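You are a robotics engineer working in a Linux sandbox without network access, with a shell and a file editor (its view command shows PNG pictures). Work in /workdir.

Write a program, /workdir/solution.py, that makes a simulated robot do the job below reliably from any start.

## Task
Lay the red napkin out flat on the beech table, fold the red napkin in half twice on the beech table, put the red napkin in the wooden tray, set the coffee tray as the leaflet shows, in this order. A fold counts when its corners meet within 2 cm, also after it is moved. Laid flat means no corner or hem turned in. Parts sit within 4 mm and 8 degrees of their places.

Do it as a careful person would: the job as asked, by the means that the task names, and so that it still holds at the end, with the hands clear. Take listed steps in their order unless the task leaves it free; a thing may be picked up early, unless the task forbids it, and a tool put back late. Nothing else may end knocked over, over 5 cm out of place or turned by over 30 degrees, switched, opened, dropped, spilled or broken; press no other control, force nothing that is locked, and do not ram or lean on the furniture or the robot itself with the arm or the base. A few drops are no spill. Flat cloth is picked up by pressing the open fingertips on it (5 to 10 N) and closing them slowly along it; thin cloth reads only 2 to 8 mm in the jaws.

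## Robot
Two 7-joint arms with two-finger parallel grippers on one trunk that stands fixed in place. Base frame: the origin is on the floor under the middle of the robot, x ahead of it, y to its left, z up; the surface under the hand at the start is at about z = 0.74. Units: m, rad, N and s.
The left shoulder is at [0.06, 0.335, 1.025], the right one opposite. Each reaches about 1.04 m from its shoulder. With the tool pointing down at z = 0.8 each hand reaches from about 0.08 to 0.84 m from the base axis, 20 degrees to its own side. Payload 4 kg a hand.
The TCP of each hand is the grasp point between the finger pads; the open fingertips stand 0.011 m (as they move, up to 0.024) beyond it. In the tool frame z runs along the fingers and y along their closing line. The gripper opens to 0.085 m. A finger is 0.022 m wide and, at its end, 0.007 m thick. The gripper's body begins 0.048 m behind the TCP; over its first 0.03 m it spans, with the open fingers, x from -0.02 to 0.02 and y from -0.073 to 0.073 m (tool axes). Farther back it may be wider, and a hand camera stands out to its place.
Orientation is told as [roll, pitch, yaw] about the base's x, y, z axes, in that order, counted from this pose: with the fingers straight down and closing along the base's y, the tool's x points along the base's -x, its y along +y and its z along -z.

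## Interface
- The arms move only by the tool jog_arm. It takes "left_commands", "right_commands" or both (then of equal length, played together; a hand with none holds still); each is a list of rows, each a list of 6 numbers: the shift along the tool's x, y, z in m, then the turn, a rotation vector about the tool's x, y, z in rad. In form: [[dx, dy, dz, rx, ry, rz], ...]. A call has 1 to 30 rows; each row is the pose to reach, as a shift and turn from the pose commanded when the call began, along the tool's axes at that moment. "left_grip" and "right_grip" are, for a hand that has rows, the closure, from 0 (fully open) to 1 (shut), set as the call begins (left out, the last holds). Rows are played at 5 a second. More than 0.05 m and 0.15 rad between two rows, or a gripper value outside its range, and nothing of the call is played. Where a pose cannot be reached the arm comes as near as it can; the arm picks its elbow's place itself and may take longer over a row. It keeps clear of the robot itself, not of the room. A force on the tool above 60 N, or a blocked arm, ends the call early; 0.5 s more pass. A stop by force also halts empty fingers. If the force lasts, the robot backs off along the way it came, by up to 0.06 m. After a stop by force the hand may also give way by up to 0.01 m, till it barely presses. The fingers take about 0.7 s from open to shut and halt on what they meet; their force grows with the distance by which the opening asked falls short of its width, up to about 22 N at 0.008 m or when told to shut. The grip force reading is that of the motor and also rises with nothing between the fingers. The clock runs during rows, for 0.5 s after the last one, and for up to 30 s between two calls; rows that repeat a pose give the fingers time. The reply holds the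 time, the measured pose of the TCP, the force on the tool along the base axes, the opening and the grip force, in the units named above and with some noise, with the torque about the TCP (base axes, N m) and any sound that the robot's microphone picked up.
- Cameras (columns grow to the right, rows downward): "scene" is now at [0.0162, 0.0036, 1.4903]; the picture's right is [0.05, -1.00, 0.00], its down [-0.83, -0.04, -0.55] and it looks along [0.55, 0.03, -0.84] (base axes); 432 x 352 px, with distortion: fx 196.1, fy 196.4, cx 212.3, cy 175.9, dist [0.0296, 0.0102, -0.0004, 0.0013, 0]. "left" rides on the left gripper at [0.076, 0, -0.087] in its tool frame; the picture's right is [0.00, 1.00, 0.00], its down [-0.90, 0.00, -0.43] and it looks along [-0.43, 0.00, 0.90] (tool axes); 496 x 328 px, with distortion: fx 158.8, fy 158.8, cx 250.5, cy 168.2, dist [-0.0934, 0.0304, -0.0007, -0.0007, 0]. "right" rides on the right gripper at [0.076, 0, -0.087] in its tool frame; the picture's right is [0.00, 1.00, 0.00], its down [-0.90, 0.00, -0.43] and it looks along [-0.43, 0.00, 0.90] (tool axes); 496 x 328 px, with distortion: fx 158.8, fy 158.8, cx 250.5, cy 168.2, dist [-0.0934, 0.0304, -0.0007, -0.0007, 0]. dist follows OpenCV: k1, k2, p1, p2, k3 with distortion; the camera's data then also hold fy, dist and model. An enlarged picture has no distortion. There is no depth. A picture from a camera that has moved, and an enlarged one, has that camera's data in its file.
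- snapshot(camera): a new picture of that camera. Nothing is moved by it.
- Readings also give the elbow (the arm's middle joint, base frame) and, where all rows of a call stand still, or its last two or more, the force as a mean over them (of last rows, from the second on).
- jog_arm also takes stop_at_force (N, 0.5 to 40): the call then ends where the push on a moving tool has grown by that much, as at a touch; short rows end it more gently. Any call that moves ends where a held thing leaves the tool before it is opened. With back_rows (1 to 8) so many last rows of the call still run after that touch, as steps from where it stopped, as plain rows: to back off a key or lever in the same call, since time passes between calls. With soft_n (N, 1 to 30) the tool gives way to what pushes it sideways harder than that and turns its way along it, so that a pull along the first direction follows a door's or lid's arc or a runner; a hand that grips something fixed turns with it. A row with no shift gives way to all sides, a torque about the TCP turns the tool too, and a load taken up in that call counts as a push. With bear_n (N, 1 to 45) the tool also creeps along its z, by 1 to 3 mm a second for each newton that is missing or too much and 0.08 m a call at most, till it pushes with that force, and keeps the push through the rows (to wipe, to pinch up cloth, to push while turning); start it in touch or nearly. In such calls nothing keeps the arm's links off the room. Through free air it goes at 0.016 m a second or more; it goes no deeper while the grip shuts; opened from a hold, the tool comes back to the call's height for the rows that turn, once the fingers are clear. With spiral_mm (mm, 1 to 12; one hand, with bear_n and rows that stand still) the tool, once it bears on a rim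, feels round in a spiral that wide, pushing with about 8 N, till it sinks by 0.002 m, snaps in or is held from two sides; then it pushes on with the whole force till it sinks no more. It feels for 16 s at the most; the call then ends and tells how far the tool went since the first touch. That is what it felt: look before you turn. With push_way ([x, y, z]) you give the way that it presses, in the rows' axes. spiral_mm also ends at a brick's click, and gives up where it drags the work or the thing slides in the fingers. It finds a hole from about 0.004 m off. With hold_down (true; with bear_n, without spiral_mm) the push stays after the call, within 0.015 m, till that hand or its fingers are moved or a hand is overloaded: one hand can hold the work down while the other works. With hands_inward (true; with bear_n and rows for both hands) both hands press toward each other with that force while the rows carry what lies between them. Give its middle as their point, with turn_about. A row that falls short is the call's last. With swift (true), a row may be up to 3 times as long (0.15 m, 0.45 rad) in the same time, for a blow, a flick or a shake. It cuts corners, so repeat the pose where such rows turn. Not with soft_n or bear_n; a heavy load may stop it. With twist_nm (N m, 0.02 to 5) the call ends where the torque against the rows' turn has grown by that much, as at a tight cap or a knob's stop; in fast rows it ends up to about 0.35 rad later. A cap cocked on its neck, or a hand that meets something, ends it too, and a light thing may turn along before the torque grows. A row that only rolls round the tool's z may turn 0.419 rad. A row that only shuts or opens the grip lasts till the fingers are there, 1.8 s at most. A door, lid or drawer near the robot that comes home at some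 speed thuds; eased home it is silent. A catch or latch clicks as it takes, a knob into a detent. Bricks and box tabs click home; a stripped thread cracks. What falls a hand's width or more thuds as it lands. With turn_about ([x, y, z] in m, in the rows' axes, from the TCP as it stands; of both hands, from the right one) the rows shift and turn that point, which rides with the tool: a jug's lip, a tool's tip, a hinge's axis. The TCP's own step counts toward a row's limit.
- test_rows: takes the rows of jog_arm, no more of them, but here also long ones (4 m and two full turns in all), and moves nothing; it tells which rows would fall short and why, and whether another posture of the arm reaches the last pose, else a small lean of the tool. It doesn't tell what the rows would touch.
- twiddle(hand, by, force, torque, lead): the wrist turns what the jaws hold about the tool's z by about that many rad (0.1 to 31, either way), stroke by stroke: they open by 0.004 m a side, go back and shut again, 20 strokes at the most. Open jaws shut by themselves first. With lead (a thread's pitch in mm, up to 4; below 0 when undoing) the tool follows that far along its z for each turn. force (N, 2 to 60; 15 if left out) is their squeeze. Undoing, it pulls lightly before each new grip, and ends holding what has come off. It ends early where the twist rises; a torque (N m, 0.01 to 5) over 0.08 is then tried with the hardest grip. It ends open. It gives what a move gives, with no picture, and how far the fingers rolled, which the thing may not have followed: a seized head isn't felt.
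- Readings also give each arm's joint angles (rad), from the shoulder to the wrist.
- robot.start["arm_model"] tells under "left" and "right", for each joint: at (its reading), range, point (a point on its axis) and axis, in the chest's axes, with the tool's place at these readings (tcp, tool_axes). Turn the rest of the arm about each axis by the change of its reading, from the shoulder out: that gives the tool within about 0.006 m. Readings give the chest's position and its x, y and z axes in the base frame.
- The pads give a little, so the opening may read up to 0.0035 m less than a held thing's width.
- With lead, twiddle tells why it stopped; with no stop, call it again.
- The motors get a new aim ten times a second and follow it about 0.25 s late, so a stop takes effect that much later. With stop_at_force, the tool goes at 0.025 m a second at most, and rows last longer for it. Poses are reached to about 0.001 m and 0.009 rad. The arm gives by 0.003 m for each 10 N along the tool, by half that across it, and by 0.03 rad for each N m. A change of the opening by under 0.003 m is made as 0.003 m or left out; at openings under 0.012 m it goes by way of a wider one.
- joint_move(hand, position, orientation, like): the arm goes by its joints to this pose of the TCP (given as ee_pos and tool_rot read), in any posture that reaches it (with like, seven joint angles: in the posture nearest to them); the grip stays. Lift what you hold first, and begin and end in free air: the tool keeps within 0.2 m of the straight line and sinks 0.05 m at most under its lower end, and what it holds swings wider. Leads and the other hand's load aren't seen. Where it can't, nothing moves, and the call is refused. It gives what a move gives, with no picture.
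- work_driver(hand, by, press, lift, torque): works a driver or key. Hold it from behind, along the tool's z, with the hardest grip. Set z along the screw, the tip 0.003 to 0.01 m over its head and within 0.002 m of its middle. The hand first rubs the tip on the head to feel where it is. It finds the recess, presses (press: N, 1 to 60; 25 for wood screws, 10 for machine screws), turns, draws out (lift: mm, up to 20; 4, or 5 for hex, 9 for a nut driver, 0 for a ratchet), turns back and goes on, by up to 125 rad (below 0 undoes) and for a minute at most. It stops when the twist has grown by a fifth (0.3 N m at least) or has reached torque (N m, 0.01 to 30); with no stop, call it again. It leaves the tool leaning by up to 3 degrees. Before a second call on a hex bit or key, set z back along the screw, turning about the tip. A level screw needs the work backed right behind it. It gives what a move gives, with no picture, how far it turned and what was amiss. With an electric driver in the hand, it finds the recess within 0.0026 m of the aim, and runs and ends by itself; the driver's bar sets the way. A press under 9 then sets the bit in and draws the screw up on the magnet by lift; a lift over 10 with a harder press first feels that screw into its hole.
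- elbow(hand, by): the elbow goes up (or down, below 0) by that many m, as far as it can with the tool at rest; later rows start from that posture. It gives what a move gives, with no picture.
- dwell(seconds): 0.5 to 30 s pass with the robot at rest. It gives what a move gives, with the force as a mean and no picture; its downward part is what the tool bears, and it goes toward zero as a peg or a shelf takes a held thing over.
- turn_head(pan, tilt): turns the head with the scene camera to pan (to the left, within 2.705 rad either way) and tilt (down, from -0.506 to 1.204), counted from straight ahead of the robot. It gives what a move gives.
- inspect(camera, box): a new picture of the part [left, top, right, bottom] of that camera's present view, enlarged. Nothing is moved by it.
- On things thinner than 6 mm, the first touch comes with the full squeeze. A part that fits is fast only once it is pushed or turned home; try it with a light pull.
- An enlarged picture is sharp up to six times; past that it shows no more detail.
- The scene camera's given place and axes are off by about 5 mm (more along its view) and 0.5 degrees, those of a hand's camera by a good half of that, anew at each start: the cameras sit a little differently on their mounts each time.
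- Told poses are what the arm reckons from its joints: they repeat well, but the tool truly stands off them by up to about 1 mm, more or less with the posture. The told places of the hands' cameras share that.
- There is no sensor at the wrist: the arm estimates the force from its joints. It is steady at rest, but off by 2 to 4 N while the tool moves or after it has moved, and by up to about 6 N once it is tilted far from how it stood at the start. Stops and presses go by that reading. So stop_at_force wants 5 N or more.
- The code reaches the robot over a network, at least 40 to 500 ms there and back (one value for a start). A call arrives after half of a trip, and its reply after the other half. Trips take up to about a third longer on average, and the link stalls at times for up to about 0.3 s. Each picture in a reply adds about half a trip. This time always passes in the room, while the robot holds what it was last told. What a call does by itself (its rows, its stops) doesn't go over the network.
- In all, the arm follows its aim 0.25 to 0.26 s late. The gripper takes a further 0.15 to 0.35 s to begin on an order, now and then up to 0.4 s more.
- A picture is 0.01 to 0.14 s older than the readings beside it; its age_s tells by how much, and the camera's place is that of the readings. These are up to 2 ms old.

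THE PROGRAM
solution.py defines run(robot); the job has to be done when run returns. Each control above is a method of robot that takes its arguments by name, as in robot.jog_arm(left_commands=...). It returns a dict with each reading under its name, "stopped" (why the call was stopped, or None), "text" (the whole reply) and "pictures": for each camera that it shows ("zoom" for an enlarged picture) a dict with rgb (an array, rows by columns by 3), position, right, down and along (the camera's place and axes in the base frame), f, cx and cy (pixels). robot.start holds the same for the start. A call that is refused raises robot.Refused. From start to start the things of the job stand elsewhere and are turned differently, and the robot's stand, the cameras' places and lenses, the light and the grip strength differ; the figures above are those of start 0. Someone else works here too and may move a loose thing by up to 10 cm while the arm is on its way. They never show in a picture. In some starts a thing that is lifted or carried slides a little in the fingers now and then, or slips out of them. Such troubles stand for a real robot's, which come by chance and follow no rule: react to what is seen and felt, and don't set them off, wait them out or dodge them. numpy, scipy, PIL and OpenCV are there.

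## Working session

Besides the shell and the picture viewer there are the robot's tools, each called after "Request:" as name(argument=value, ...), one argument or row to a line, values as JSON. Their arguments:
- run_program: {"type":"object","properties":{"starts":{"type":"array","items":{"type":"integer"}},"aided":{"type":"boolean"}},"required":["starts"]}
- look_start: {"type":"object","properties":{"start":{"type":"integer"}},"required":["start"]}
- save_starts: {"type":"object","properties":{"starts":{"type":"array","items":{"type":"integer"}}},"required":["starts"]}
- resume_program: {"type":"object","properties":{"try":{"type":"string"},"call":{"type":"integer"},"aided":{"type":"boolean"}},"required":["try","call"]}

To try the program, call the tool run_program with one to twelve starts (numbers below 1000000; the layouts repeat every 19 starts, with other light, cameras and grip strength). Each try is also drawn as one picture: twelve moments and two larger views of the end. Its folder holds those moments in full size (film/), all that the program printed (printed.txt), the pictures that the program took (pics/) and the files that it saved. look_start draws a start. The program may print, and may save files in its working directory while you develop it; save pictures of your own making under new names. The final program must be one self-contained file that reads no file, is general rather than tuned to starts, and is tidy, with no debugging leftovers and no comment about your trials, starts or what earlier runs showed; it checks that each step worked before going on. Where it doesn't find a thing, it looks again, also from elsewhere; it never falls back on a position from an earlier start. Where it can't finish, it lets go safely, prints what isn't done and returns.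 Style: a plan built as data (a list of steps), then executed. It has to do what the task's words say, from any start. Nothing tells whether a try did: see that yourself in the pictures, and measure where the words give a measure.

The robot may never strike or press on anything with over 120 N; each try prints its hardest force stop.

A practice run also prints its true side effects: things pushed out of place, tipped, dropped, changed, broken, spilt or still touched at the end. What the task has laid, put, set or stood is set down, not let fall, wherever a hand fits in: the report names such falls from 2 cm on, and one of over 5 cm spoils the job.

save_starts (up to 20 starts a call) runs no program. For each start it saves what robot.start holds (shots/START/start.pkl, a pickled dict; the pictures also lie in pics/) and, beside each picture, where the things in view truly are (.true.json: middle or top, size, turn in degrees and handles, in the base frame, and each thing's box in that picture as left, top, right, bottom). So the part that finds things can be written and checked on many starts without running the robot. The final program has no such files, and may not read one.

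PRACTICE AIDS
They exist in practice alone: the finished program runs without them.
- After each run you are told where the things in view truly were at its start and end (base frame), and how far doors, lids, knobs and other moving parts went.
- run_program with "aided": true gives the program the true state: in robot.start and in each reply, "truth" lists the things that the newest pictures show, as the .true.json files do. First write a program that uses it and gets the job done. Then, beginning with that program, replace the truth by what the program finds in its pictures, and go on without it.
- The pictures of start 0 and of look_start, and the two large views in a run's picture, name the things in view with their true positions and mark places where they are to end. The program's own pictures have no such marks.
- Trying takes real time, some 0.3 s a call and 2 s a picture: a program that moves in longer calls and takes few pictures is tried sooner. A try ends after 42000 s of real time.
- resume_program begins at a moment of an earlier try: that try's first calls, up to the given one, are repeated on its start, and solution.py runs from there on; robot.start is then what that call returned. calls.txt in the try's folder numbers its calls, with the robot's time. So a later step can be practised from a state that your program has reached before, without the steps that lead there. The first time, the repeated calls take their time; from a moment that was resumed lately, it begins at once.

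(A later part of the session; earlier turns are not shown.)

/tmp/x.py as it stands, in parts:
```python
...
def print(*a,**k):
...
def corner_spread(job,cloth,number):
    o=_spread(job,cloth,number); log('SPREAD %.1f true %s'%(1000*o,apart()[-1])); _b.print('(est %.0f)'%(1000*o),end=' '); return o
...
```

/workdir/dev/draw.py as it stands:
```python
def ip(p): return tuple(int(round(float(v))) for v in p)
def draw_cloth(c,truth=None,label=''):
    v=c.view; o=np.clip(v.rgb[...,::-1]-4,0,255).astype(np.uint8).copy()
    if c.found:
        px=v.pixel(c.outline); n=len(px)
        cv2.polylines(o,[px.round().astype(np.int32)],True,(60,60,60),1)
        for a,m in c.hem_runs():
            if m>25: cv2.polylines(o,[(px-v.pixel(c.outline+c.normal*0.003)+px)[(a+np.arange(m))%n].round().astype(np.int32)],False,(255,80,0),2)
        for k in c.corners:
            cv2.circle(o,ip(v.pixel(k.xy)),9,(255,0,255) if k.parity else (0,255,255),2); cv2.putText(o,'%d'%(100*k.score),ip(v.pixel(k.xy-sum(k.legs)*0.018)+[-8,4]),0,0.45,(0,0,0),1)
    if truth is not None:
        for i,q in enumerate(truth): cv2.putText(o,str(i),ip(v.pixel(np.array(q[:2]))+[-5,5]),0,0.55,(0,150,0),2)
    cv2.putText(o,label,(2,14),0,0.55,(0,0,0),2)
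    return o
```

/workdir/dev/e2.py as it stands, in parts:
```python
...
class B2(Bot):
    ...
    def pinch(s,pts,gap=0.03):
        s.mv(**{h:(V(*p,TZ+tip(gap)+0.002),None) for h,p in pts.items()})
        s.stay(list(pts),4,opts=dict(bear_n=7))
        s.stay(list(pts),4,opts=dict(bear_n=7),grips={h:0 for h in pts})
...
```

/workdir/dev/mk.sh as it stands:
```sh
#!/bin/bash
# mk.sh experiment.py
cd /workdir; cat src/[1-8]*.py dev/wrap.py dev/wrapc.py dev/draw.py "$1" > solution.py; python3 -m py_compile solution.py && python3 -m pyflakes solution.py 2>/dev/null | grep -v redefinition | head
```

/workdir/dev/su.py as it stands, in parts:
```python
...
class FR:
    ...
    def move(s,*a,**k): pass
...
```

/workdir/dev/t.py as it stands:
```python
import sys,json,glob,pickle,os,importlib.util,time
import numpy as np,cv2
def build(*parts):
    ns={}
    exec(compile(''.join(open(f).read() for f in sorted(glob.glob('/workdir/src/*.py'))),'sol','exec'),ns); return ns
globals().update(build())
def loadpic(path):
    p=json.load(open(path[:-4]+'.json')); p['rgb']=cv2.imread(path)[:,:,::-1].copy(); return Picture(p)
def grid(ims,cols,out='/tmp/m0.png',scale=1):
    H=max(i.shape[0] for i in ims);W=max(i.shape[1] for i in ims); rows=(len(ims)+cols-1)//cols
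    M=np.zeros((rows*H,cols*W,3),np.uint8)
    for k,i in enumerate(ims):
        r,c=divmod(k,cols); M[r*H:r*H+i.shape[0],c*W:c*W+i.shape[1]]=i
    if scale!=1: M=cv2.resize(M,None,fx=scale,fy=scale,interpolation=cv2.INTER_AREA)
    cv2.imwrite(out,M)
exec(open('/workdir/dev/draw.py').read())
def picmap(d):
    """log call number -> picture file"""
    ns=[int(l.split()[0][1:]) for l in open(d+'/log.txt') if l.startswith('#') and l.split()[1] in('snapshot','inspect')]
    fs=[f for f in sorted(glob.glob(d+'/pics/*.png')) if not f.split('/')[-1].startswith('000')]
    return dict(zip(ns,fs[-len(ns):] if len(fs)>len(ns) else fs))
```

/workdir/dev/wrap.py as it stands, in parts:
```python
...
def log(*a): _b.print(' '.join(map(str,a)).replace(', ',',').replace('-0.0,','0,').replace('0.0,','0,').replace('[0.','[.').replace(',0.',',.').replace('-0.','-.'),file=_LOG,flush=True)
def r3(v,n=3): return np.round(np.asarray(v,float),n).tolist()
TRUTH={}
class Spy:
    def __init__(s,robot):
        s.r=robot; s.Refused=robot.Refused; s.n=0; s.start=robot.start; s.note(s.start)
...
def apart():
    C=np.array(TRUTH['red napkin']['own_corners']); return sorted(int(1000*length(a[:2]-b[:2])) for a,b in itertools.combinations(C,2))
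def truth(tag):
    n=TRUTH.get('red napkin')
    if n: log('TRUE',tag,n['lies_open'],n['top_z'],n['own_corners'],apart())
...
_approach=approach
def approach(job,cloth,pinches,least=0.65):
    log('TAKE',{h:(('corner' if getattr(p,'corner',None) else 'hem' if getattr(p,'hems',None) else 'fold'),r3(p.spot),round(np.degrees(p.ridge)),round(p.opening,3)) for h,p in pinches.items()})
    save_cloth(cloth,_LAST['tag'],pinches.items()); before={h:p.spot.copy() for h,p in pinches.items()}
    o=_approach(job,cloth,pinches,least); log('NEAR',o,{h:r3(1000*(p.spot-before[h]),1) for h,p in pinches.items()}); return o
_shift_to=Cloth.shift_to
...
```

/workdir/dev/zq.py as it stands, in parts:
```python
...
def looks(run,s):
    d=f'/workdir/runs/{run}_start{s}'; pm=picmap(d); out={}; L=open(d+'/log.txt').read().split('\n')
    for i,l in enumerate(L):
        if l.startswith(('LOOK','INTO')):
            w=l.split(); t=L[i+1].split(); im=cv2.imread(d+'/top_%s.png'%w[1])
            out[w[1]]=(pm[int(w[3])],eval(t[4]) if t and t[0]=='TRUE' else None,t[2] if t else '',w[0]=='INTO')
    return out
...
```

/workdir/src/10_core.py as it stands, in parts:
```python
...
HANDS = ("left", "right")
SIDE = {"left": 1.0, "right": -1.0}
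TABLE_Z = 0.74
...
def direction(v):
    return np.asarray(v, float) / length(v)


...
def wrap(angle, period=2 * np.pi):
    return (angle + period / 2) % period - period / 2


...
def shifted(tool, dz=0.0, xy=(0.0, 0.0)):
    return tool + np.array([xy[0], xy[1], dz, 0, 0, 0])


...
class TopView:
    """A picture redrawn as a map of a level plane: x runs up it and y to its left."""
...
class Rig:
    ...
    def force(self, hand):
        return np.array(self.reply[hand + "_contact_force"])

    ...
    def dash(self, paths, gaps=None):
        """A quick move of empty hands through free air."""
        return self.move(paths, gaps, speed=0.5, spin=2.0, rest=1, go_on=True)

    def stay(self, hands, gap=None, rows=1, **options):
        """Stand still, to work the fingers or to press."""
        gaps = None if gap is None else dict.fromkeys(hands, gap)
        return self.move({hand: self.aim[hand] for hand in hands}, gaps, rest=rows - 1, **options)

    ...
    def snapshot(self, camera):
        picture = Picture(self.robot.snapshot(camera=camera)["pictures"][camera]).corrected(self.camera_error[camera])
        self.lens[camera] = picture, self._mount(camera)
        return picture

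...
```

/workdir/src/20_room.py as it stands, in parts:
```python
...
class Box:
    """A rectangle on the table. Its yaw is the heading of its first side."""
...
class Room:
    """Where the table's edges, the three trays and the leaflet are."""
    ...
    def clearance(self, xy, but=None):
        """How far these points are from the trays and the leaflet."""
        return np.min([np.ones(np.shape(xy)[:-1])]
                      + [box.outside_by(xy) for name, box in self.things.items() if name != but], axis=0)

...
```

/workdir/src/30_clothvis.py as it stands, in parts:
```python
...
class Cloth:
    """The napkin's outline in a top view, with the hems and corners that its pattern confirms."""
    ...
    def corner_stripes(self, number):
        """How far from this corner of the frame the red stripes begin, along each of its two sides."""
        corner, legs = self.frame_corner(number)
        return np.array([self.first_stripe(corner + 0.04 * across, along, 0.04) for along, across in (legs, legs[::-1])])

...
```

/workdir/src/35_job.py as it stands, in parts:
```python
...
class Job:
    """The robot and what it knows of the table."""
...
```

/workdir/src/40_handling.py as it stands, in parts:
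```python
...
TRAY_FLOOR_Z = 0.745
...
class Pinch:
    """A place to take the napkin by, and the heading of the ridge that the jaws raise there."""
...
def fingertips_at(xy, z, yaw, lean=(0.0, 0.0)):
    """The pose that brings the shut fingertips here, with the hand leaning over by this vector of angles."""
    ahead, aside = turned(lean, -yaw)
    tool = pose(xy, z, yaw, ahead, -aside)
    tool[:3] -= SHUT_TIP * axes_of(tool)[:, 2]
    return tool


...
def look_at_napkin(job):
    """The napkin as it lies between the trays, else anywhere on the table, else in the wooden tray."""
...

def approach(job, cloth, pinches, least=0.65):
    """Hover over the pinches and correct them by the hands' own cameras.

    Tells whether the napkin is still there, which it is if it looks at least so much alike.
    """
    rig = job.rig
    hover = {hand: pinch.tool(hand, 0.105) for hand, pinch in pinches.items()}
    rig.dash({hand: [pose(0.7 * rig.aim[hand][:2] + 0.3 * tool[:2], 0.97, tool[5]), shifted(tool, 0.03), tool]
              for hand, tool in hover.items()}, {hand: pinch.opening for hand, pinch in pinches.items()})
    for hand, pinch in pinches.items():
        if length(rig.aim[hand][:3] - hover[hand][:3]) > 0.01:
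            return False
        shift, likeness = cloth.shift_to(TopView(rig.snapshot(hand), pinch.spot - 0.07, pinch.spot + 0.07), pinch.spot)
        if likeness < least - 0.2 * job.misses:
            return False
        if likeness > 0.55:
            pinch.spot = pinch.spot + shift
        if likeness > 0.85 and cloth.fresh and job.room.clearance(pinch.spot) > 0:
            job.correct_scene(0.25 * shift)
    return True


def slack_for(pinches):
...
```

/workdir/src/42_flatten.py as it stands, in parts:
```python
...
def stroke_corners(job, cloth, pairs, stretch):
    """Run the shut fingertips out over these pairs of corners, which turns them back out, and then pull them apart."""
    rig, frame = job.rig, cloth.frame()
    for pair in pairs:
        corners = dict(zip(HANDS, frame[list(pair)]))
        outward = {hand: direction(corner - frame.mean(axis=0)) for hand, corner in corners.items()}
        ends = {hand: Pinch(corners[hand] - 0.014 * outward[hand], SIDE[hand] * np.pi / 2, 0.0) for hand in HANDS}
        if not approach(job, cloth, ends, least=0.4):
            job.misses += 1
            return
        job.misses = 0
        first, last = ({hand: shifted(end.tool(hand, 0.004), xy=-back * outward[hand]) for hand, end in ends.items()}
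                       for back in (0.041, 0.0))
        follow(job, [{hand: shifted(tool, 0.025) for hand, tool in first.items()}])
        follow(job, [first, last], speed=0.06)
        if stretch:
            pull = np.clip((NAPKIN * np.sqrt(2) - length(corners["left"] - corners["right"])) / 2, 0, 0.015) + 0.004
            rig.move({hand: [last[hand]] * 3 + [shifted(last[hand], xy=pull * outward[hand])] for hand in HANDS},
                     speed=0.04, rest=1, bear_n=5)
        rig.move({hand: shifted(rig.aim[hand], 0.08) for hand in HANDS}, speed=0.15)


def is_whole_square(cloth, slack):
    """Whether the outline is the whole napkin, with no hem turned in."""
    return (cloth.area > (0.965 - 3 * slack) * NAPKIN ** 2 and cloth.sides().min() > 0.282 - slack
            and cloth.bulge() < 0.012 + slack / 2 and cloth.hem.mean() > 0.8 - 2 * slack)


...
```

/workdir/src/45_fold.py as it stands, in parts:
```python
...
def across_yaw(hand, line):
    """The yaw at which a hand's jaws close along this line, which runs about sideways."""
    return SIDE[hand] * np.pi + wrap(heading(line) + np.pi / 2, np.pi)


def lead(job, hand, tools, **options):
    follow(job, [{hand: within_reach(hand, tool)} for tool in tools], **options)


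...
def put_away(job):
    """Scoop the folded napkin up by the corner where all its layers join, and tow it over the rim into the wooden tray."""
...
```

```bash
cd /workdir; cat > dev/sub.py <<'E'
def sub(f,a,b):
    f='/workdir/src/'+f if '/' not in f else f
    s=open(f).read(); assert s.count(a)==1,(f,a,s.count(a)); open(f,'w').write(s.replace(a,b))
E
python3 - <<'E'
exec(open('dev/sub.py').read())
sub('40_handling.py','''        if likeness > 0.85 and cloth.fresh and job.room.clearance(pinch.spot) > 0:
''','''        if likeness > 0.85 and untouched and job.room.clearance(pinch.spot) > 0:
''')
sub('40_handling.py','''def approach(job, cloth, pinches, least=0.65):
    """Hover over the pinches and correct them by the hands' own cameras.

    Tells whether the napkin is still there, which it is if it looks at least so much alike.
''','''def approach(job, cloth, pinches, least=0.65, untouched=True):
    """Hover over the pinches and correct them by the hands' own cameras.

    Tells whether the napkin is still there, which it is if it looks at least so much alike. If it is untouched since
    it was seen, the correction also tells how far off the scene camera is.
''')
sub('42_flatten.py','''    rig, frame = job.rig, cloth.frame()
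    for pair in pairs:
        corners = dict(zip(HANDS, frame[list(pair)]))
        outward = {hand: direction(corner - frame.mean(axis=0)) for hand, corner in corners.items()}
        ends = {hand: Pinch(corners[hand] - 0.014 * outward[hand], SIDE[hand] * np.pi / 2, 0.0) for hand in HANDS}
        if not approach(job, cloth, ends, least=0.4):
            job.misses += 1
            return
        job.misses = 0
''','''    rig = job.rig
    for pair in pairs:
        for _ in range(2):
            frame = cloth.frame()
            corners = dict(zip(HANDS, frame[list(pair)]))
            outward = {hand: direction(corner - frame.mean(axis=0)) for hand, corner in corners.items()}
            ends = {hand: Pinch(corners[hand] - 0.014 * outward[hand], SIDE[hand] * np.pi / 2, 0.0) for hand in HANDS}
            if approach(job, cloth, ends, least=0.55, untouched=False):
                break
            job.misses += 1
            cloth = look_at_napkin(job)
            if not is_whole_square(cloth, 0.03):
                return
        else:
            return
        job.misses = 0
''')
sub('dev/wrap.py','''def approach(job,cloth,pinches,least=0.65):''','''def approach(job,cloth,pinches,least=0.65,**k):''')
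sub('dev/wrap.py','''_approach(job,cloth,pinches,least);''','''_approach(job,cloth,pinches,least,**k);''')
E
grep -h -A8 "^TAKE.*,90,0" runs/040*/log.txt | grep "like\|NEAR" | awk '/like/{s=s" "$2} /NEAR/{print s,$0; s=""}' | sort | head -50
cat > /tmp/e1.py <<'E'
def setup(robot):
    job=Job(Spy(robot)); log('START',_time.time()); rig=job.rig
    room=job.room=Room.__new__(Room); room.front,room.left=0.205,0.546
    room.things={'crockery tray':Box((.52,-.405),np.radians(-76),(.27,.19)),'wooden tray':Box((.44,.397),np.radians(-85),(.245,.245)),'leaflet':Box((.743,-.138),np.radians(-80),(.42,.2)),'coffee tray':Box((.292,-.434),np.radians(-84),(.25,.15))}
    rig.snapshot('scene'); return job
E
python3 - <<'E'
exec(open('/workdir/dev/t.py').read())
R=Room(loadpic('/workdir/runs/040_start27/pics/005_scene.png')); print(R.front,R.left,{k:(b.centre.round(3),round(np.degrees(b.yaw))) for k,b in R.things.items()})
E
grep -h "corner_stripes\|SHORT" runs/040_start27/log.txt
```

```text
0.20000000000000007 0.5439999999999999 {'crockery tray': (array([ 0.508, -0.4  ]), -78), 'wooden tray': (array([0.44, 0.24]), -94), 'leaflet': (array([ 0.736, -0.127]), -102), 'coffee tray': (array([ 0.28 , -0.424]), -90)}
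SHORT 2.9
SHORT [2.9,11.4]
SHORT [1.6,12.1]
```

```bash
cd /workdir; grep -h -A7 "^TAKE.*,90,0)" runs/040*/log.txt | grep "like\|NEAR" | awk '/like/{s=s" "$2} /NEAR/{print s,$0; s=""}' | sort | head -60;  grep -h "^TAKE" runs/040_start27/log.txt | head -8
```

```text
TAKE {'left': ('fold',[.521,-.064],168,.05),'right': ('fold',[.338,-.06],-104,.05)}
TAKE {'left': ('hem',[.503,.043],15,.05),'right': ('corner',[.298,-.013],-119,.04)}
TAKE {'left': ('corner',[.459,.212],57,.04),'right': ('corner',[.316,.013],-34,.04)}
TAKE {'left': ('fold',[.494,.142],90,.0),'right': ('fold',[.236,-.126],-90,.0)}
TAKE {'left': ('fold',[.222,.141],90,.0),'right': ('fold',[.503,-.122],-90,.0)}
TAKE {'left': ('fold',[.335,.109],92,.046),'right': ('fold',[.342,-.149],-88,.046)}
TAKE {'right': ('fold',[.344,.172],-181,.054)}
TAKE {'left': ('fold',[.405,.026],135,.064)}
```

```bash
cd /workdir; grep -h -A7 "^TAKE.*,90,\.0)" runs/040*/log.txt | grep "like\|NEAR" | awk '/like/{s=s" "$2} /NEAR/{print s,$0; s=""}' | sort | head -60
```

```text
 0.33 NEAR False {'left': [0,.0],'right': [0,.0]}
 0.33 NEAR False {'left': [0,.0],'right': [0,.0]}
 0.37 NEAR False {'left': [0,.0],'right': [0,.0]}
 0.43 0.67 NEAR True {'left': [0,.0],'right': [11.0,13.0]}
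 0.48 0.36 NEAR False {'left': [0,.0],'right': [0,.0]}
 0.50 0.62 NEAR True {'left': [0,.0],'right': [15.0,-8.0]}
 0.82 0.97 NEAR True {'left': [-13.0,-6.0],'right': [-7.0,-8.0]}
 0.84 0.97 NEAR True {'left': [1.0,3.0],'right': [1.0,1.0]}
 0.85 0.96 NEAR True {'left': [-5.0,-3.0],'right': [-4.0,-5.0]}
 0.88 0.96 NEAR True {'left': [-4.0,-3.0],'right': [-4.0,-7.0]}
 0.89 0.96 NEAR True {'left': [-3.0,-2.0],'right': [-5.0,-7.0]}
 0.90 0.85 NEAR True {'left': [-2.0,-3.0],'right': [-4.0,-7.0]}
 0.90 0.90 NEAR True {'left': [-4.0,-12.0],'right': [-11.0,13.0]}
 0.90 0.96 NEAR True {'left': [-3.0,-3.0],'right': [-4.0,-5.0]}
 0.90 0.97 NEAR True {'left': [0,4.0],'right': [1.0,7.0]}
 0.92 0.95 NEAR True {'left': [5.0,-3.0],'right': [-6.0,4.0]}
 0.92 0.99 NEAR True {'left': [-2.0,-3.0],'right': [-3.0,-6.0]}
 0.92 0.99 NEAR True {'left': [2.0,-2.0],'right': [5.0,-1.0]}
 0.93 0.69 NEAR True {'left': [9.0,-11.0],'right': [-6.0,1.0]}
 0.93 0.96 NEAR True {'left': [-2.0,-3.0],'right': [-4.0,-6.0]}
 0.93 0.96 NEAR True {'left': [-2.0,-3.0],'right': [-4.0,-6.0]}
 0.94 0.50 NEAR True {'left': [2.0,4.0],'right': [0,.0]}
 0.94 0.98 NEAR True {'left': [-2.0,-1.0],'right': [3.0,-3.0]}
 0.95 0.92 NEAR True {'left': [-1.0,-7.0],'right': [-4.0,-2.0]}
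 0.95 0.96 NEAR True {'left': [-7.0,-14.0],'right': [-11.0,-7.0]}
 0.95 0.96 NEAR True {'left': [4.0,5.0],'right': [3.0,6.0]}
 0.96 0.91 NEAR True {'left': [8.0,.0],'right': [1.0,1.0]}
 0.96 0.95 NEAR True {'left': [8.0,-15.0],'right': [6.0,-16.0]}
 0.96 0.96 NEAR True {'left': [-2.0,-4.0],'right': [-2.0,-2.0]}
 0.96 0.98 NEAR True {'left': [-1.0,-2.0],'right': [3.0,-3.0]}
 0.97 0.94 NEAR True {'left': [-5.0,-3.0],'right': [-7.0,-2.0]}
 0.97 0.94 NEAR True {'left': [7.0,-8.0],'right': [-2.0,1.0]}
 0.97 0.98 NEAR True {'left': [-6.0,-2.0],'right': [-3.0,-2.0]}
 0.98 0.94 NEAR True {'left': [-6.0,-2.0],'right': [-7.0,-1.0]}
 0.98 0.98 NEAR True {'left': [-7.0,-2.0],'right': [-5.0,-1.0]}
```

```bash
cd /workdir; python3 - <<'E'
exec(open('/workdir/dev/t.py').read())
exec(open('/workdir/dev/zq.py').read().split("if __name__")[0].split('read())',1)[1])
f=looks('040','27')['06'][0]; P=loadpic(f); v=TopView(P,(0.18,-0.22),(0.6,0.2)); c=Cloth(v,v.xy[...,0]>0.17); print(c.corner_stripes(0),c.frame())
E
cat > dev/x3.py <<'E'
def setup(robot):
    job=Job(Spy(robot)); log('START',_time.time()); rig=job.rig
    room=job.room=Room.__new__(Room); room.front,room.left=0.205,0.546
    room.things={'crockery tray':Box((.52,-.405),np.radians(-78),(.27,.19)),'wooden tray':Box((.44,.397),np.radians(-94),(.245,.245)),'leaflet':Box((.743,-.138),np.radians(-102),(.42,.2)),'coffee tray':Box((.292,-.434),np.radians(-90),(.25,.15))}
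    job.top_stripes=TOPS
    rig.snapshot('scene'); return job
def rel(job,tag,hand):
    rig=job.rig; P=rig.snapshot(hand)
    cv2.imwrite('top_%s.png'%tag,cv2.resize(P.rgb[:,60:440,::-1],None,fx=1.1,fy=1.1,interpolation=cv2.INTER_CUBIC))
    C=C3(); truth(tag); print(tag,(1000*(C-[0,0,.74])).round().astype(int).tolist(),'F%.0f'%rig.force(hand)[2],'max',apart()[-1])
def wipe(job,hand,edge,out,floor,tag):
    rig=job.rig; yaw=across_yaw(hand,out)
    T=lambda inset,h: fingertips_at(edge-inset*out,floor+h,yaw)
    rig.dash({hand:[shifted(T(0.06,0.02),0.1),shifted(T(0.06,0.02),0.04)]},{hand:0.0})
    lead(job,hand,[T(0.06,0.018),T(0.035,0.013),T(0.016,0.010)],speed=0.07,rest=1); rel(job,tag+'1',hand)
    rig.stay([hand],rows=4,bear_n=8); rel(job,tag+'2',hand)
    rig.move({hand:shifted(rig.aim[hand],0.06)},speed=0.15); rel(job,tag+'3',hand)
def nudge(job,hand,xy,by,floor,tag,h=0.0045):
    rig=job.rig; t=fingertips_at(xy,floor+h,SIDE[hand]*np.pi/2)
    rig.dash({hand:[shifted(t,0.12),shifted(t,0.04)]},{hand:0.0})
    lead(job,hand,[t],speed=0.08,rest=1); rel(job,tag+'1',hand)
    lead(job,hand,[shifted(t,xy=by)],speed=0.03,rest=1)
    rig.move({hand:shifted(rig.aim[hand],0.06)},speed=0.15); rel(job,tag+'2',hand)
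def body(job):
    rel(job,'A','right')
    wipe(job,'right',np.array([0.356,-0.117]),-Y,TABLE_Z,'B')
    if C3()[:,2].max()>0.753: wipe(job,'right',np.array([0.305,-0.117]),-Y,TABLE_Z,'C')
    nudge(job,'right',np.array([0.33,-0.075]),np.array([-0.007,-0.007]),TABLE_Z,'D')
    c=look_at_napkin(job); print('est',corner_spread(job,c,2))
    try: put_away(job)
    except StepFailed as e: print(e)
    rel(job,'E','left')
    C=C3(); mid=np.array(TRUTH['red napkin']['centre'][:2]); out=direction(C[:,:2].mean(0)-mid)
    nudge(job,'left',C[:,:2].mean(0)-0.06*out,0.012*out,TRAY_FLOOR_Z,'F')
E
```

```text
[-0.01319887  0.0038325 ] [[ 0.47695472  0.11146261]
 [ 0.1916652   0.11318065]
 [ 0.19687887 -0.18323283]
 [ 0.48802737 -0.1714791 ]]
```

```bash
cd /workdir; (cat dev/x0.py dev/x3.py; echo "TOPS=np.array([-0.0132,0.0038])") > /tmp/x.py; dev/mk.sh /tmp/x.py
```

```text
(no output)
```

Request:
resume_program(
  try="040_start27",
  call=104,
  aided=true,
)

```text
start 27: the program ran to its end; ended at 299 s after 43 calls; force stops 0; side effects: guest basket was pushed out of place; picture: runs/041_start27/film.png
truly, at the start (base frame, m): red napkin middle [0.432, -0.078, 0.761], its own corners [[0.413, -0.092, 0.741], [0.522, -0.097, 0.742], [0.389, -0.096, 0.765], [0.337, -0.049, 0.741]], 18% lying open; beech table top [0.6, -0.07, 0.74], turned -90.0 degrees; wooden tray inside top [0.44, 0.253, 0.745], turned -85.0 degrees; copper coffee tray middle [0.292, -0.434, 0.745], turned -90.0 degrees; coffee saucer middle [0.54, -0.327, 0.754], turned -78.0 degrees; small water tumbler middle [0.441, -0.319, 0.78], turned -78.0 degrees; brass sweet dish middle [0.462, -0.398, 0.757], turned -78.0 degrees; lemon cologne bottle middle [0.493,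 -0.453, 0.784], turned -78.0 degrees; guest cup middle [0.622, -0.474, 0.776], turned 37.0 degrees; domed dish lid middle [0.486, -0.515, 0.767], turned -78.0 degrees; crockery tray middle [0.52, -0.405, 0.744], turned -78.0 degrees; wooden tray middle [0.44, 0.253, 0.754], turned -85.0 degrees; coffee tray leaflet middle [0.743, -0.138, 0.873], turned -102.0 degrees
truly, at the end (base frame, m): red napkin middle [0.452, 0.395, 0.75], its own corners [[0.417, 0.3, 0.746], [0.411, 0.311, 0.755], [0.426, 0.302, 0.756], [0.418, 0.305, 0.747]], 25% lying open; beech table top [0.6, -0.07, 0.74], turned -90.0 degrees; wooden tray inside top [0.439, 0.397, 0.745], turned -85.0 degrees; copper coffee tray middle [0.292, -0.434, 0.745], turned -90.0 degrees; coffee saucer middle [0.54, -0.327, 0.754], turned -78.0 degrees; small water tumbler middle [0.441, -0.319, 0.78], turned -78.0 degrees; brass sweet dish middle [0.462, -0.398, 0.757], turned -78.0 degrees; lemon cologne bottle middle [0.493, -0.453, 0.784], turned -78.0 degrees; guest cup middle [0.622, -0.474, 0.776], turned 37.0 degrees; domed dish lid middle [0.486, -0.515, 0.767], turned -78.0 degrees; wooden tray middle [0.439, 0.397, 0.754], turned -85.0 degrees; crockery tray middle [0.52, -0.405, 0.744], turned -78.0 degrees
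A [[286, -118, 1], [288, -96, 26], [293, -104, 30], [290, -118, 2]] F1 max 22
B1 [[286, -118, 1], [285, -108, 7], [291, -122, 11], [287, -117, 2]] F0 max 15
B2 [[286, -118, 1], [285, -108, 8], [291, -124, 7], [287, -117, 2]] F8 max 17
B3 [[286, -118, 1], [285, -107, 8], [291, -123, 10], [287, -117, 2]] F0 max 17
D1 [[286, -119, 1], [285, -107, 9], [291, -123, 10], [287, -117, 2]] F4 max 17
D2 [[279, -124, 1], [278, -112, 9], [283, -128, 10], [280, -122, 2]] F2 max 16
est 0.012566500636755315
E [[417, 302, 6], [414, 316, 14], [426, 303, 16], [418, 306, 7]] F-1 max 17
F1 [[417, 301, 6], [414, 315, 14], [426, 303, 16], [419, 305, 7]] F-1 max 16
F2 [[417, 300, 6], [411, 311, 15], [426, 302, 16], [418, 305, 7]] F0 max 17
```

```bash
cd /workdir; for s in 35 38; do echo == $s; awk '/done: fold the napkin in half real/{f=1} f' runs/040_start$s/log.txt | head -36 | cut -c1-200 | sed 's/ q\[[^]]*\]//g'; done
```

```text
== 35
PRINT 215 s,done: fold the napkin in half real 3297
#121 inspect scene
LOOK 10 call 121 t 215.0 area 0.523 hem 0.97 sides [.148,.301,.152,.298] bulge 0.006 blunt [-2,1,2,2] corners [([.496,.184],.89,1),([.345,.188],.74,1),([.337,-.114],.92,0),([.486,-.114],.93,0)]
TRUE 10 0.51 0.753 [[.347,.183,.741],[.35,.177,.746],[.341,-.116,.743],[.344,-.114,.742]] [3,6,291,293,297,299]
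TAKE {'right': ('fold',[.411,.167],-181,.054)}
#122 jog_ 11 {'swift': True,'right_grip': 0.36} t 219.9  R [.41,.168,.862] [.05,0,3.12] F[1.0,2.0,1.0] gap 0.054
#123 snapshot right
  like 0.97
NEAR True {'right': [-1.0,-3.0]}
#124 jog_ 5 {} t 221.8  R [.409,.164,.762] [.05,0,3.12] F[0,1.0,2.0] gap 0.054
#125 jog_ 5 {'bear_n': 8} t 223.5  R [.409,.166,.761] [.04,0,3.12] F[0,1.0,8.0] gap 0.0544
#126 jog_ 3 {'bear_n': 8,'right_grip': 0.58} t 224.7  R [.409,.16,.764] [.03,0,3.13] F[1.0,5.0,8.0] gap 0.0352
#127 jog_ 3 {'bear_n': 8,'right_grip': 0.79} t 226.5  R [.409,.148,.766] [.04,0,3.13] F[0,3.0,10.0] gap 0.0159
#128 jog_ 3 {'bear_n': 8,'right_grip': 1.0} t 228.2  R [.409,.14,.766] [.04,0,3.13] F[1.0,4.0,8.0] gap 0.007
#129 jog_ 17 {} t 232.4  R [.404,-.098,.771] [-.81,0,3.12] F[-1.0,0,3.0] gap 0.0022
#130 jog_ 5 {'swift': True,'left_grip': 0.0} t 234.4  L [.414,.047,1.03] [0,0,1.55] F[0,0,1.0] gap 0.0851
#131 inspect left
SHORT 16.2
#132 jog_ 3 {} t 235.9  R [.404,-.111,.771] [-.81,0,3.12] F[0,0,3.0] gap 0.0022
#133 inspect left
SHORT 3.9
HEM [.41,-.118] [.41,-.11]
TRUE page 0.23 0.787 [[.364,-.079,.764],[.365,-.074,.774],[.341,-.111,.743],[.344,-.109,.741]] [3,5,36,39,40,44]
#134 jog_ 8 {'swift': True,'left_grip': 1.0} t 238.9  L [.408,.008,.821] [.65,0,3.13] F[-1.0,0,-.0] gap 0.0
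#135 jog_ 3 {} t 240.1  L [.408,.008,.778] [.65,0,3.13] F[-1.0,0,.0] gap 0.0
#136 jog_ 4 {} t 241.6  L [.408,.008,.766] [.65,0,3.13] F[-1.0,0,-.0] gap 0.0
#137 jog_ 3 {'right_grip': 0.71} t 242.8  R [.404,-.102,.78] [-.81,0,3.12] F[1.0,-3.0,2.0] gap 0.0252
#138 jog_ 3 {'right_grip': 0.41} t 244.1  R [.404,-.094,.79] [-.81,0,3.12] F[0,-2.0,2.0] gap 0.0503
#139 jog_ 7 {} t 246.1  R [.403,-.144,.849] [-.81,0,3.12] F[1.0,-2.0,2.0] gap 0.0503
#140 jog_ 4 {} t 247.6  L [.408,.008,.836] [.65,0,3.13] F[-2.0,-1.0,1.0] gap 0.0 R [.403,-.144,.92] [-.81,0,3.12] F[1.0,-2.0,2.0] gap 0.0503
#141 jog_ 10 {'swift': True} t 251.9  L [.421,.401,1.03] [0,.01,1.57] F[0,1.0,.0] gap 0.0 R [.421,-.42,1.03] [0,0,-1.57] F[1.0,2.0,.0] gap 0.0503 q[-1.0,.3,-1.1,1.7,.3,1.
#142 inspect scene
LOOK 11 call 142 t 251.9 area 0.260 hem 0.52 sides [.154,.172,.154,.127] bulge 0.007 blunt [1,3,13,0] corners [([.34,.025],.72,1),([.344,-.137],.93,1)]
TRUE 11 0.25 0.776 [[.343,-.08,.747],[.347,-.137,.75],[.341,-.111,.741],[.343,-.109,.741]] [2,26,28,28,31,57]
PRINT 252 s,could not fold the napkin in half again: the second fold is not true real 3812
#143 inspect scene
== 38
PRINT 260 s,done: fold the napkin in half real 4043
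#134 inspect scene
LOOK 11 call 134 t 260.1 area 0.497 hem 0.83 sides [.146,.298,.145,.29] bulge 0.005 blunt [-2,7,2,0] corners [([.316,.266],.91,0),([.315,-.031],.88,1),([.457,-.028],.81,1)]
TRUE 11 0.5 0.752 [[.311,.257,.744],[.31,.257,.741],[.309,-.037,.741],[.308,-.038,.741]] [1,1,294,294,295,295]
TAKE {'right': ('fold',[.379,.248],-180,.054)}
#135 jog_ 11 {'swift': True,'right_grip': 0.36} t 265.5  R [.377,.249,.867] [.05,.06,3.13] F[0,0,-.0] gap 0.0543
#136 snapshot right
  like 0.94
NEAR True {'right': [-10,-7.0]}
#137 jog_ 5 {} t 267.5  R [.369,.242,.767] [.05,0,3.13] F[-2.0,0,1.0] gap 0.0543
#138 jog_ 5 {'bear_n': 8} t 269.1  R [.369,.243,.761] [.04,0,3.14] F[-2.0,0,6.0] gap 0.0548
#139 jog_ 3 {'bear_n': 8,'right_grip': 0.58} t 270.4  R [.369,.238,.764] [.03,0,3.14] F[-1.0,4.0,7.0] gap 0.0363
#140 jog_ 3 {'bear_n': 8,'right_grip': 0.79} t 272.2  R [.369,.226,.765] [.04,0,3.13] F[-2.0,0,12.0] gap 0.0167
#141 jog_ 3 {'bear_n': 8,'right_grip': 1.0} t 274.0  R [.369,.218,.766] [.04,.01,3.14] F[-1.0,3.0,8.0] gap 0.0064
#142 jog_ 17 {} t 278.2  R [.367,-.016,.77] [-.82,0,3.14] F[0,1.0,-1.0] gap 0.002
#143 jog_ 4 {'swift': True,'left_grip': 0.0} t 280.0  L [.375,.128,1.028] [.01,0,1.57] F[2.0,0,-.0] gap 0.0851
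#144 inspect left
SHORT 10.8
#145 jog_ 2 {} t 281.4  R [.367,-.024,.77] [-.82,0,3.14] F[-1.0,1.0,.0] gap 0.002
#146 inspect left
SHORT 5.1
HEM [.372,-.036] [.372,-.033]
TRUE page 0.32 0.775 [[.317,-.027,.757],[.281,.127,.742],[.309,-.036,.741],[.307,-.037,.741]] [2,12,14,158,165,166]
#147 jog_ 8 {'swift': True,'left_grip': 1.0} t 284.3  L [.369,.086,.818] [.65,-.01,3.14] F[2.0,0,2.0] gap 0.0
#148 jog_ 3 {} t 285.6  L [.369,.086,.775] [.65,-.01,3.14] F[2.0,1.0,3.0] gap 0.0
#149 jog_ 4 {} t 287.1  L [.369,.086,.764] [.65,-.01,3.14] F[2.0,0,4.0] gap 0.0
#150 jog_ 3 {'right_grip': 0.71} t 288.4  R [.367,-.015,.779] [-.81,0,3.14] F[-2.0,0,-2.0] gap 0.0249
#151 jog_ 3 {'right_grip': 0.41} t 289.6  R [.367,-.008,.788] [-.81,0,3.14] F[-1.0,0,-1.0] gap 0.0499
#152 jog_ 7 {} t 291.7  R [.366,-.057,.848] [-.81,0,3.14] F[-2.0,1.0,-.0] gap 0.0499
#153 jog_ 4 {} t 293.2  L [.369,.086,.833] [.65,0,3.14] F[2.0,1.0,2.0] gap 0.0 R [.366,-.058,.918] [-.81,0,3.13] F[-2.0,1.0,-1.0] gap 0.0499
#154 jog_ 10 {'swift': True} t 298.0  L [.421,.4,1.028] [.01,0,1.57] F[0,-1.0,-.0] gap 0.0 R [.42,-.421,1.029] [0,0,-1.58] F[-1.0,0,1.0] gap 0.0499 q[-1.0,.3,-1.0,1.7,.3,
#155 inspect scene
LOOK 12 call 155 t 298.0 area 0.316 hem 0.37 sides [.179,.224,.142,.144] bulge 0.014 blunt [-3,31,-1,1] corners [([.335,.184],.77,1),([.286,.14],.77,0),([.457,-.029],.81,1)]
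TRUE 12 0.32 0.767 [[.316,-.036,.755],[.278,.125,.742],[.309,-.036,.741],[.307,-.037,.741]] [2,7,9,163,164,165]
PRINT 298 s,could not fold the napkin in half again: the second fold is not true real 4443
#156 inspect scene
```

```bash
cd /workdir; python3 - <<'E'
import glob,re
for d in sorted(glob.glob('runs/03[3-9]*')+glob.glob('runs/04*')):
    L=open(d+'/log.txt').read().split('\n')
    for i,l in enumerate(L):
        if "'bear_n': 8" in l and "_grip': 1.0" in l:
            rows=[x for x in L[i-4:i+3] if x.startswith('#') and 'jog' in x]
            def g(x):
                m=re.search(r't ([\d.]+) .*?[LR] \[([^\]]*)\].*F\[([^\]]*)\] gap ([\d.]+)',x); return '%s z%s F%s g%.1f'%(m[1][-4:],m[2].split(',')[2][2:],m[3].replace('.0','').replace(' ',''),1000*float(m[4]))
            nxt=[x for x in L[i:] if x.startswith(('LOOK','INTO'))]; j=L.index(nxt[0]) if nxt else None
            print(d[5:8],d[14:],'R' if 'right_grip' in l else 'L',' | '.join(g(x) for x in rows[1:6]),'=>',L[j+1].split()[-1] if j else '')
E
```

```text
033 39 L 65.9 z61 F-2,0,7 g55.4 | 67.4 z64 F-1,-5,9 g37.1 | 69.4 z65 F-2,-1,10 g17.9 | 71.0 z65 F-2,-1,9 g2.7 | 75.1 z7 F-2,-2,- g2.7 => [3,35,39,39,73,74]
033 40 L 38.0 z61 F-1,0,8 g54.5 | 40.0 z64 F-1,-2,10 g36.4 | 41.6 z65 F0,-2,8 g17.6 | 43.3 z65 F0,-2,9 g8.4 | 47.1 z7 F0,0,-1 g3.2 => [1,4,4,5,8,9]
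033 40 L 80.0 z61 F1,2,9 g54.5 | 81.9 z64 F1,1,8 g36.4 | 83.6 z66 F4,1,9 g17.2 | 84.8 z66 F4,0,7 g8.0 | 90.6 z78 F0,0,2 g2.7 => [9,10,17,18,25,35]
033 43 L 10.9 z6 F-1,0,6 g54.8 | 12.2 z62 F0,-4,8 g36.9 | 14.0 z63 F-1,-1,11 g18.4 | 15.3 z64 F1,-1,8 g2.7 | 19.1 z7 F-1,-2,-2 g2.4 => [3,5,8,9,13,16]
033 43 L 52.8 z6 F1,2,9 g55.2 | 54.1 z63 F0,1,13 g37.6 | 55.4 z65 F0,0,10 g17.6 | 56.6 z66 F2,1,8 g7.2 | 61.9 z76 F0,0, g3.6 => [1,17,38,39,49,49]
033 46 L 20.9 z61 F-1,-1,6 g54.3 | 22.3 z64 F-1,-6,8 g34.8 | 24.1 z65 F0,-1,9 g17.6 | 25.5 z65 F-2,-4,9 g2.4 | 29.6 z7 F0,-2,- g2.4 => [3,15,36,39,51,55]
033 51 L 17.9 z61 F1,-3,7 g54.9 | 19.2 z64 F1,-8,7 g36.9 | 21.0 z65 F-2,-2,11 g16.4 | 23.1 z65 F0,-3,7 g9.6 | 27.0 z7 F3,0,-1 g8.8 => [7,8,13,128,135,136]
033 53 L 36.3 z61 F-2,0,7 g54.9 | 37.5 z64 F-2,-5,9 g36.4 | 39.2 z65 F-2,-1,11 g17.7 | 40.8 z66 F0,-1,7 g2.9 | 44.6 z71 F-5,-1,-1 g2.9 => [3,12,15,74,82,83]
034 33 R 57.3 z6 F-1,1,7 g55.1 | 58.5 z64 F0,6,8 g37.3 | 60.2 z65 F0,2,10 g17.2 | 61.3 z65 F1,3,9 g8.3 | 65.1 z72 F1,-2,- g3.3 => [2,6,7,9,15,16]
034 33 L 03.8 z62 F-1,0,8 g54.5 | 05.1 z64 F0,2,9 g35.6 | 06.7 z65 F0,1,8 g17.2 | 08.4 z66 F-1,4,10 g6.9 | 14.9 z78 F-2,0,2 g6.3 => [2,2,4,5,6,8]
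035 33 R 57.5 z61 F-1,1,7 g54.8 | 58.7 z64 F-1,6,9 g37.0 | 60.3 z65 F-1,3,9 g13.5 | 62.0 z66 F0,3,8 g3.6 | 65.7 z71 F0,-2, g3.6 => [1,4,5,9,9,12]
035 33 L 03.2 z62 F0,3,8 g54.5 | 04.4 z64 F1,6,10 g36.3 | 06.0 z65 F0,2,9 g15.8 | 07.7 z66 F-1,3,9 g10.9 | 14.3 z77 F-1,-1, g9.9 => [2,5,7,14,16,18]
036 33 R 57.5 z61 F0,1,7 g55.1 | 58.7 z64 F-1,6,9 g37.3 | 60.3 z65 F-1,1,11 g17.2 | 62.0 z65 F1,2,8 g3.6 | 65.7 z71 F-1,-1, g3.6 => [2,8,8,15,19,21]
036 33 L 07.0 z61 F0,0,8 g54.8 | 08.1 z64 F-1,8,12 g37.3 | 09.8 z66 F-1,5,8 g18.8 | 10.9 z66 F0,2,8 g5.0 | 17.3 z8 F-1,-1,2 g3.3 => [1,11,12,19,20,28]
037 33 L 98.7 z62 F0,-1,8 g54.5 | 99.8 z64 F0,3,12 g35.6 | 01.0 z65 F0,1,8 g18.2 | 03.2 z66 F1,0,8 g4.0 => 
038 33 L 98.7 z59 F1,0,8 g64.7 | 99.9 z63 F4,4,13 g42.9 | 01.6 z65 F2,-1,8 g20.5 | 03.3 z66 F1,0,9 g4.0 => 
039 33 R 57.7 z6 F-1,1,7 g55.1 | 58.8 z64 F0,7,10 g37.3 | 60.0 z65 F-1,3,10 g16.8 | 61.1 z65 F0,3,10 g3.6 | 65.1 z71 F1,-1, g3.3 => [2,2,4,10,12,14]
039 33 L 95.5 z59 F-1,1,8 g65.3 | 96.7 z63 F2,3,8 g42.2 | 97.8 z65 F1,1,9 g19.5 | 99.0 z66 F2,3,9 g4.3 | 05.5 z77 F1,0,2 g4.3 => [1,13,13,16,21,22]
040 20 R 00.3 z6 F-2,-1,8 g54.4 | 01.6 z64 F-1,4,7 g34.8 | 03.5 z65 F-1,1,12 g15.6 | 05.3 z65 F-1,3,8 g2.7 | 09.4 z7 F-1,0,-1 g2.4 => [1,5,6,18,19,20]
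040 20 L 43.0 z59 F1,0,7 g64.8 | 44.8 z63 F4,4,11 g43.5 | 46.6 z65 F1,0,9 g20.4 | 48.4 z66 F1,-1,12 g3.2 | 55.1 z77 F2,-2,- g3.2 => [3,16,20,23,24,25]
040 24 R 69.8 z61 F-1,1,7 g54.9 | 71.2 z64 F1,8,10 g36.8 | 72.6 z65 F0,3,11 g17.5 | 74.5 z65 F0,2,8 g6.0 | 78.7 z7 F1,2,-2 g2.9 => [3,5,6,16,19,21]
040 24 R 82.7 z61 F-1,0,8 g54.9 | 84.1 z64 F0,6,9 g36.0 | 86.1 z65 F0,0,10 g16.8 | 87.6 z65 F0,2,7 g4.0 | 91.8 z72 F1,2,-2 g3.6 => [1,3,4,5,7,8]
040 24 L 28.6 z59 F0,3,7 g64.7 | 29.9 z64 F4,7,12 g42.4 | 31.9 z65 F4,1,10 g20.4 | 33.3 z66 F4,2,10 g3.2 | 39.9 z78 F2,-1, g2.9 => [2,3,6,13,16,18]
040 27 R 93.8 z6 F-3,-3,7 g55.1 | 95.4 z64 F-2,3,10 g37.3 | 97.4 z65 F-4,-1,11 g17.5 | 99.5 z65 F-3,0,9 g2.6 | 03.9 z72 F-1,-5,1 g2.6 => [4,9,14,15,22,22]
040 27 L 42.5 z59 F-1,2,8 g66.0 | 44.0 z63 F1,5,15 g44.9 | 45.6 z65 F2,1,10 g22.8 | 47.2 z66 F-2,2,11 g3.3 | 54.1 z74 F-1,0,- g3.3 => [4,8,10,11,15,16]
040 29 R 43.3 z61 F0,1,7 g54.5 | 44.5 z64 F-1,5,9 g34.7 | 46.3 z65 F0,1,10 g18.2 | 47.5 z66 F1,3,9 g3.3 | 51.7 z71 F1,1, g2.6 => [4,8,11,12,13,21]
040 29 L 82.0 z59 F2,3,8 g64.4 | 83.2 z63 F4,4,12 g43.9 | 85.0 z65 F2,-1,12 g20.8 | 86.8 z66 F2,1,7 g3.6 | 93.0 z78 F1,-2,-1 g3.6 => [1,9,10,17,18,24]
040 35 R 23.5 z61 F0,1,8 g54.4 | 24.7 z64 F1,5,8 g35.2 | 26.5 z66 F0,3,10 g15.9 | 28.2 z66 F1,4,8 g7.0 | 32.4 z71 F-1,0,3 g2.2 => [2,26,28,28,31,57]
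040 38 R 69.1 z61 F-2,0,6 g54.8 | 70.4 z64 F-1,4,7 g36.3 | 72.2 z65 F-2,0,12 g16.7 | 74.0 z66 F-1,3,8 g6.4 | 78.2 z7 F0,1,-1 g2.0 => [2,7,9,163,164,165]
040 41 R 42.2 z6 F-1,1,7 g55.3 | 43.4 z63 F-1,5,9 g36.9 | 45.1 z65 F-2,1,9 g17.7 | 46.3 z65 F-1,2,8 g4.4 | 50.4 z7 F1,0,1 g3.6 => [2,5,5,5,7,9]
040 41 L 78.8 z59 F0,0,7 g64.8 | 80.1 z63 F4,4,12 g44.1 | 81.8 z65 F2,0,8 g20.3 | 83.0 z66 F2,2,8 g3.6 | 89.6 z78 F0,1,1 g3.2 => [4,8,10,13,14,17]
040 45 R 03.4 z62 F-1,2,6 g54.1 | 05.0 z64 F-1,6,7 g36.4 | 07.0 z65 F-2,2,11 g16.8 | 09.1 z65 F0,3,6 g7.1 | 13.9 z71 F-2,4,- g3.2 => [2,2,3,4,4,7]
040 45 L 53.2 z6 F-2,2,9 g64.4 | 54.7 z63 F5,6,11 g43.5 | 56.8 z66 F-1,1,11 g18.4 | 58.8 z66 F1,1,10 g3.2 | 65.7 z86 F0,0,1 g3.2 => [2,3,5,5,5,6]
041 27 L 67.4 z58 F-2,2,10 g66.3 | 68.9 z63 F4,6,12 g44.6 | 70.5 z66 F0,0,10 g21.5 | 72.7 z66 F-1,-1,6 g5.0 | 79.8 z8 F0,0,1 g2.6 => [4,8,9,10,14,17]
```

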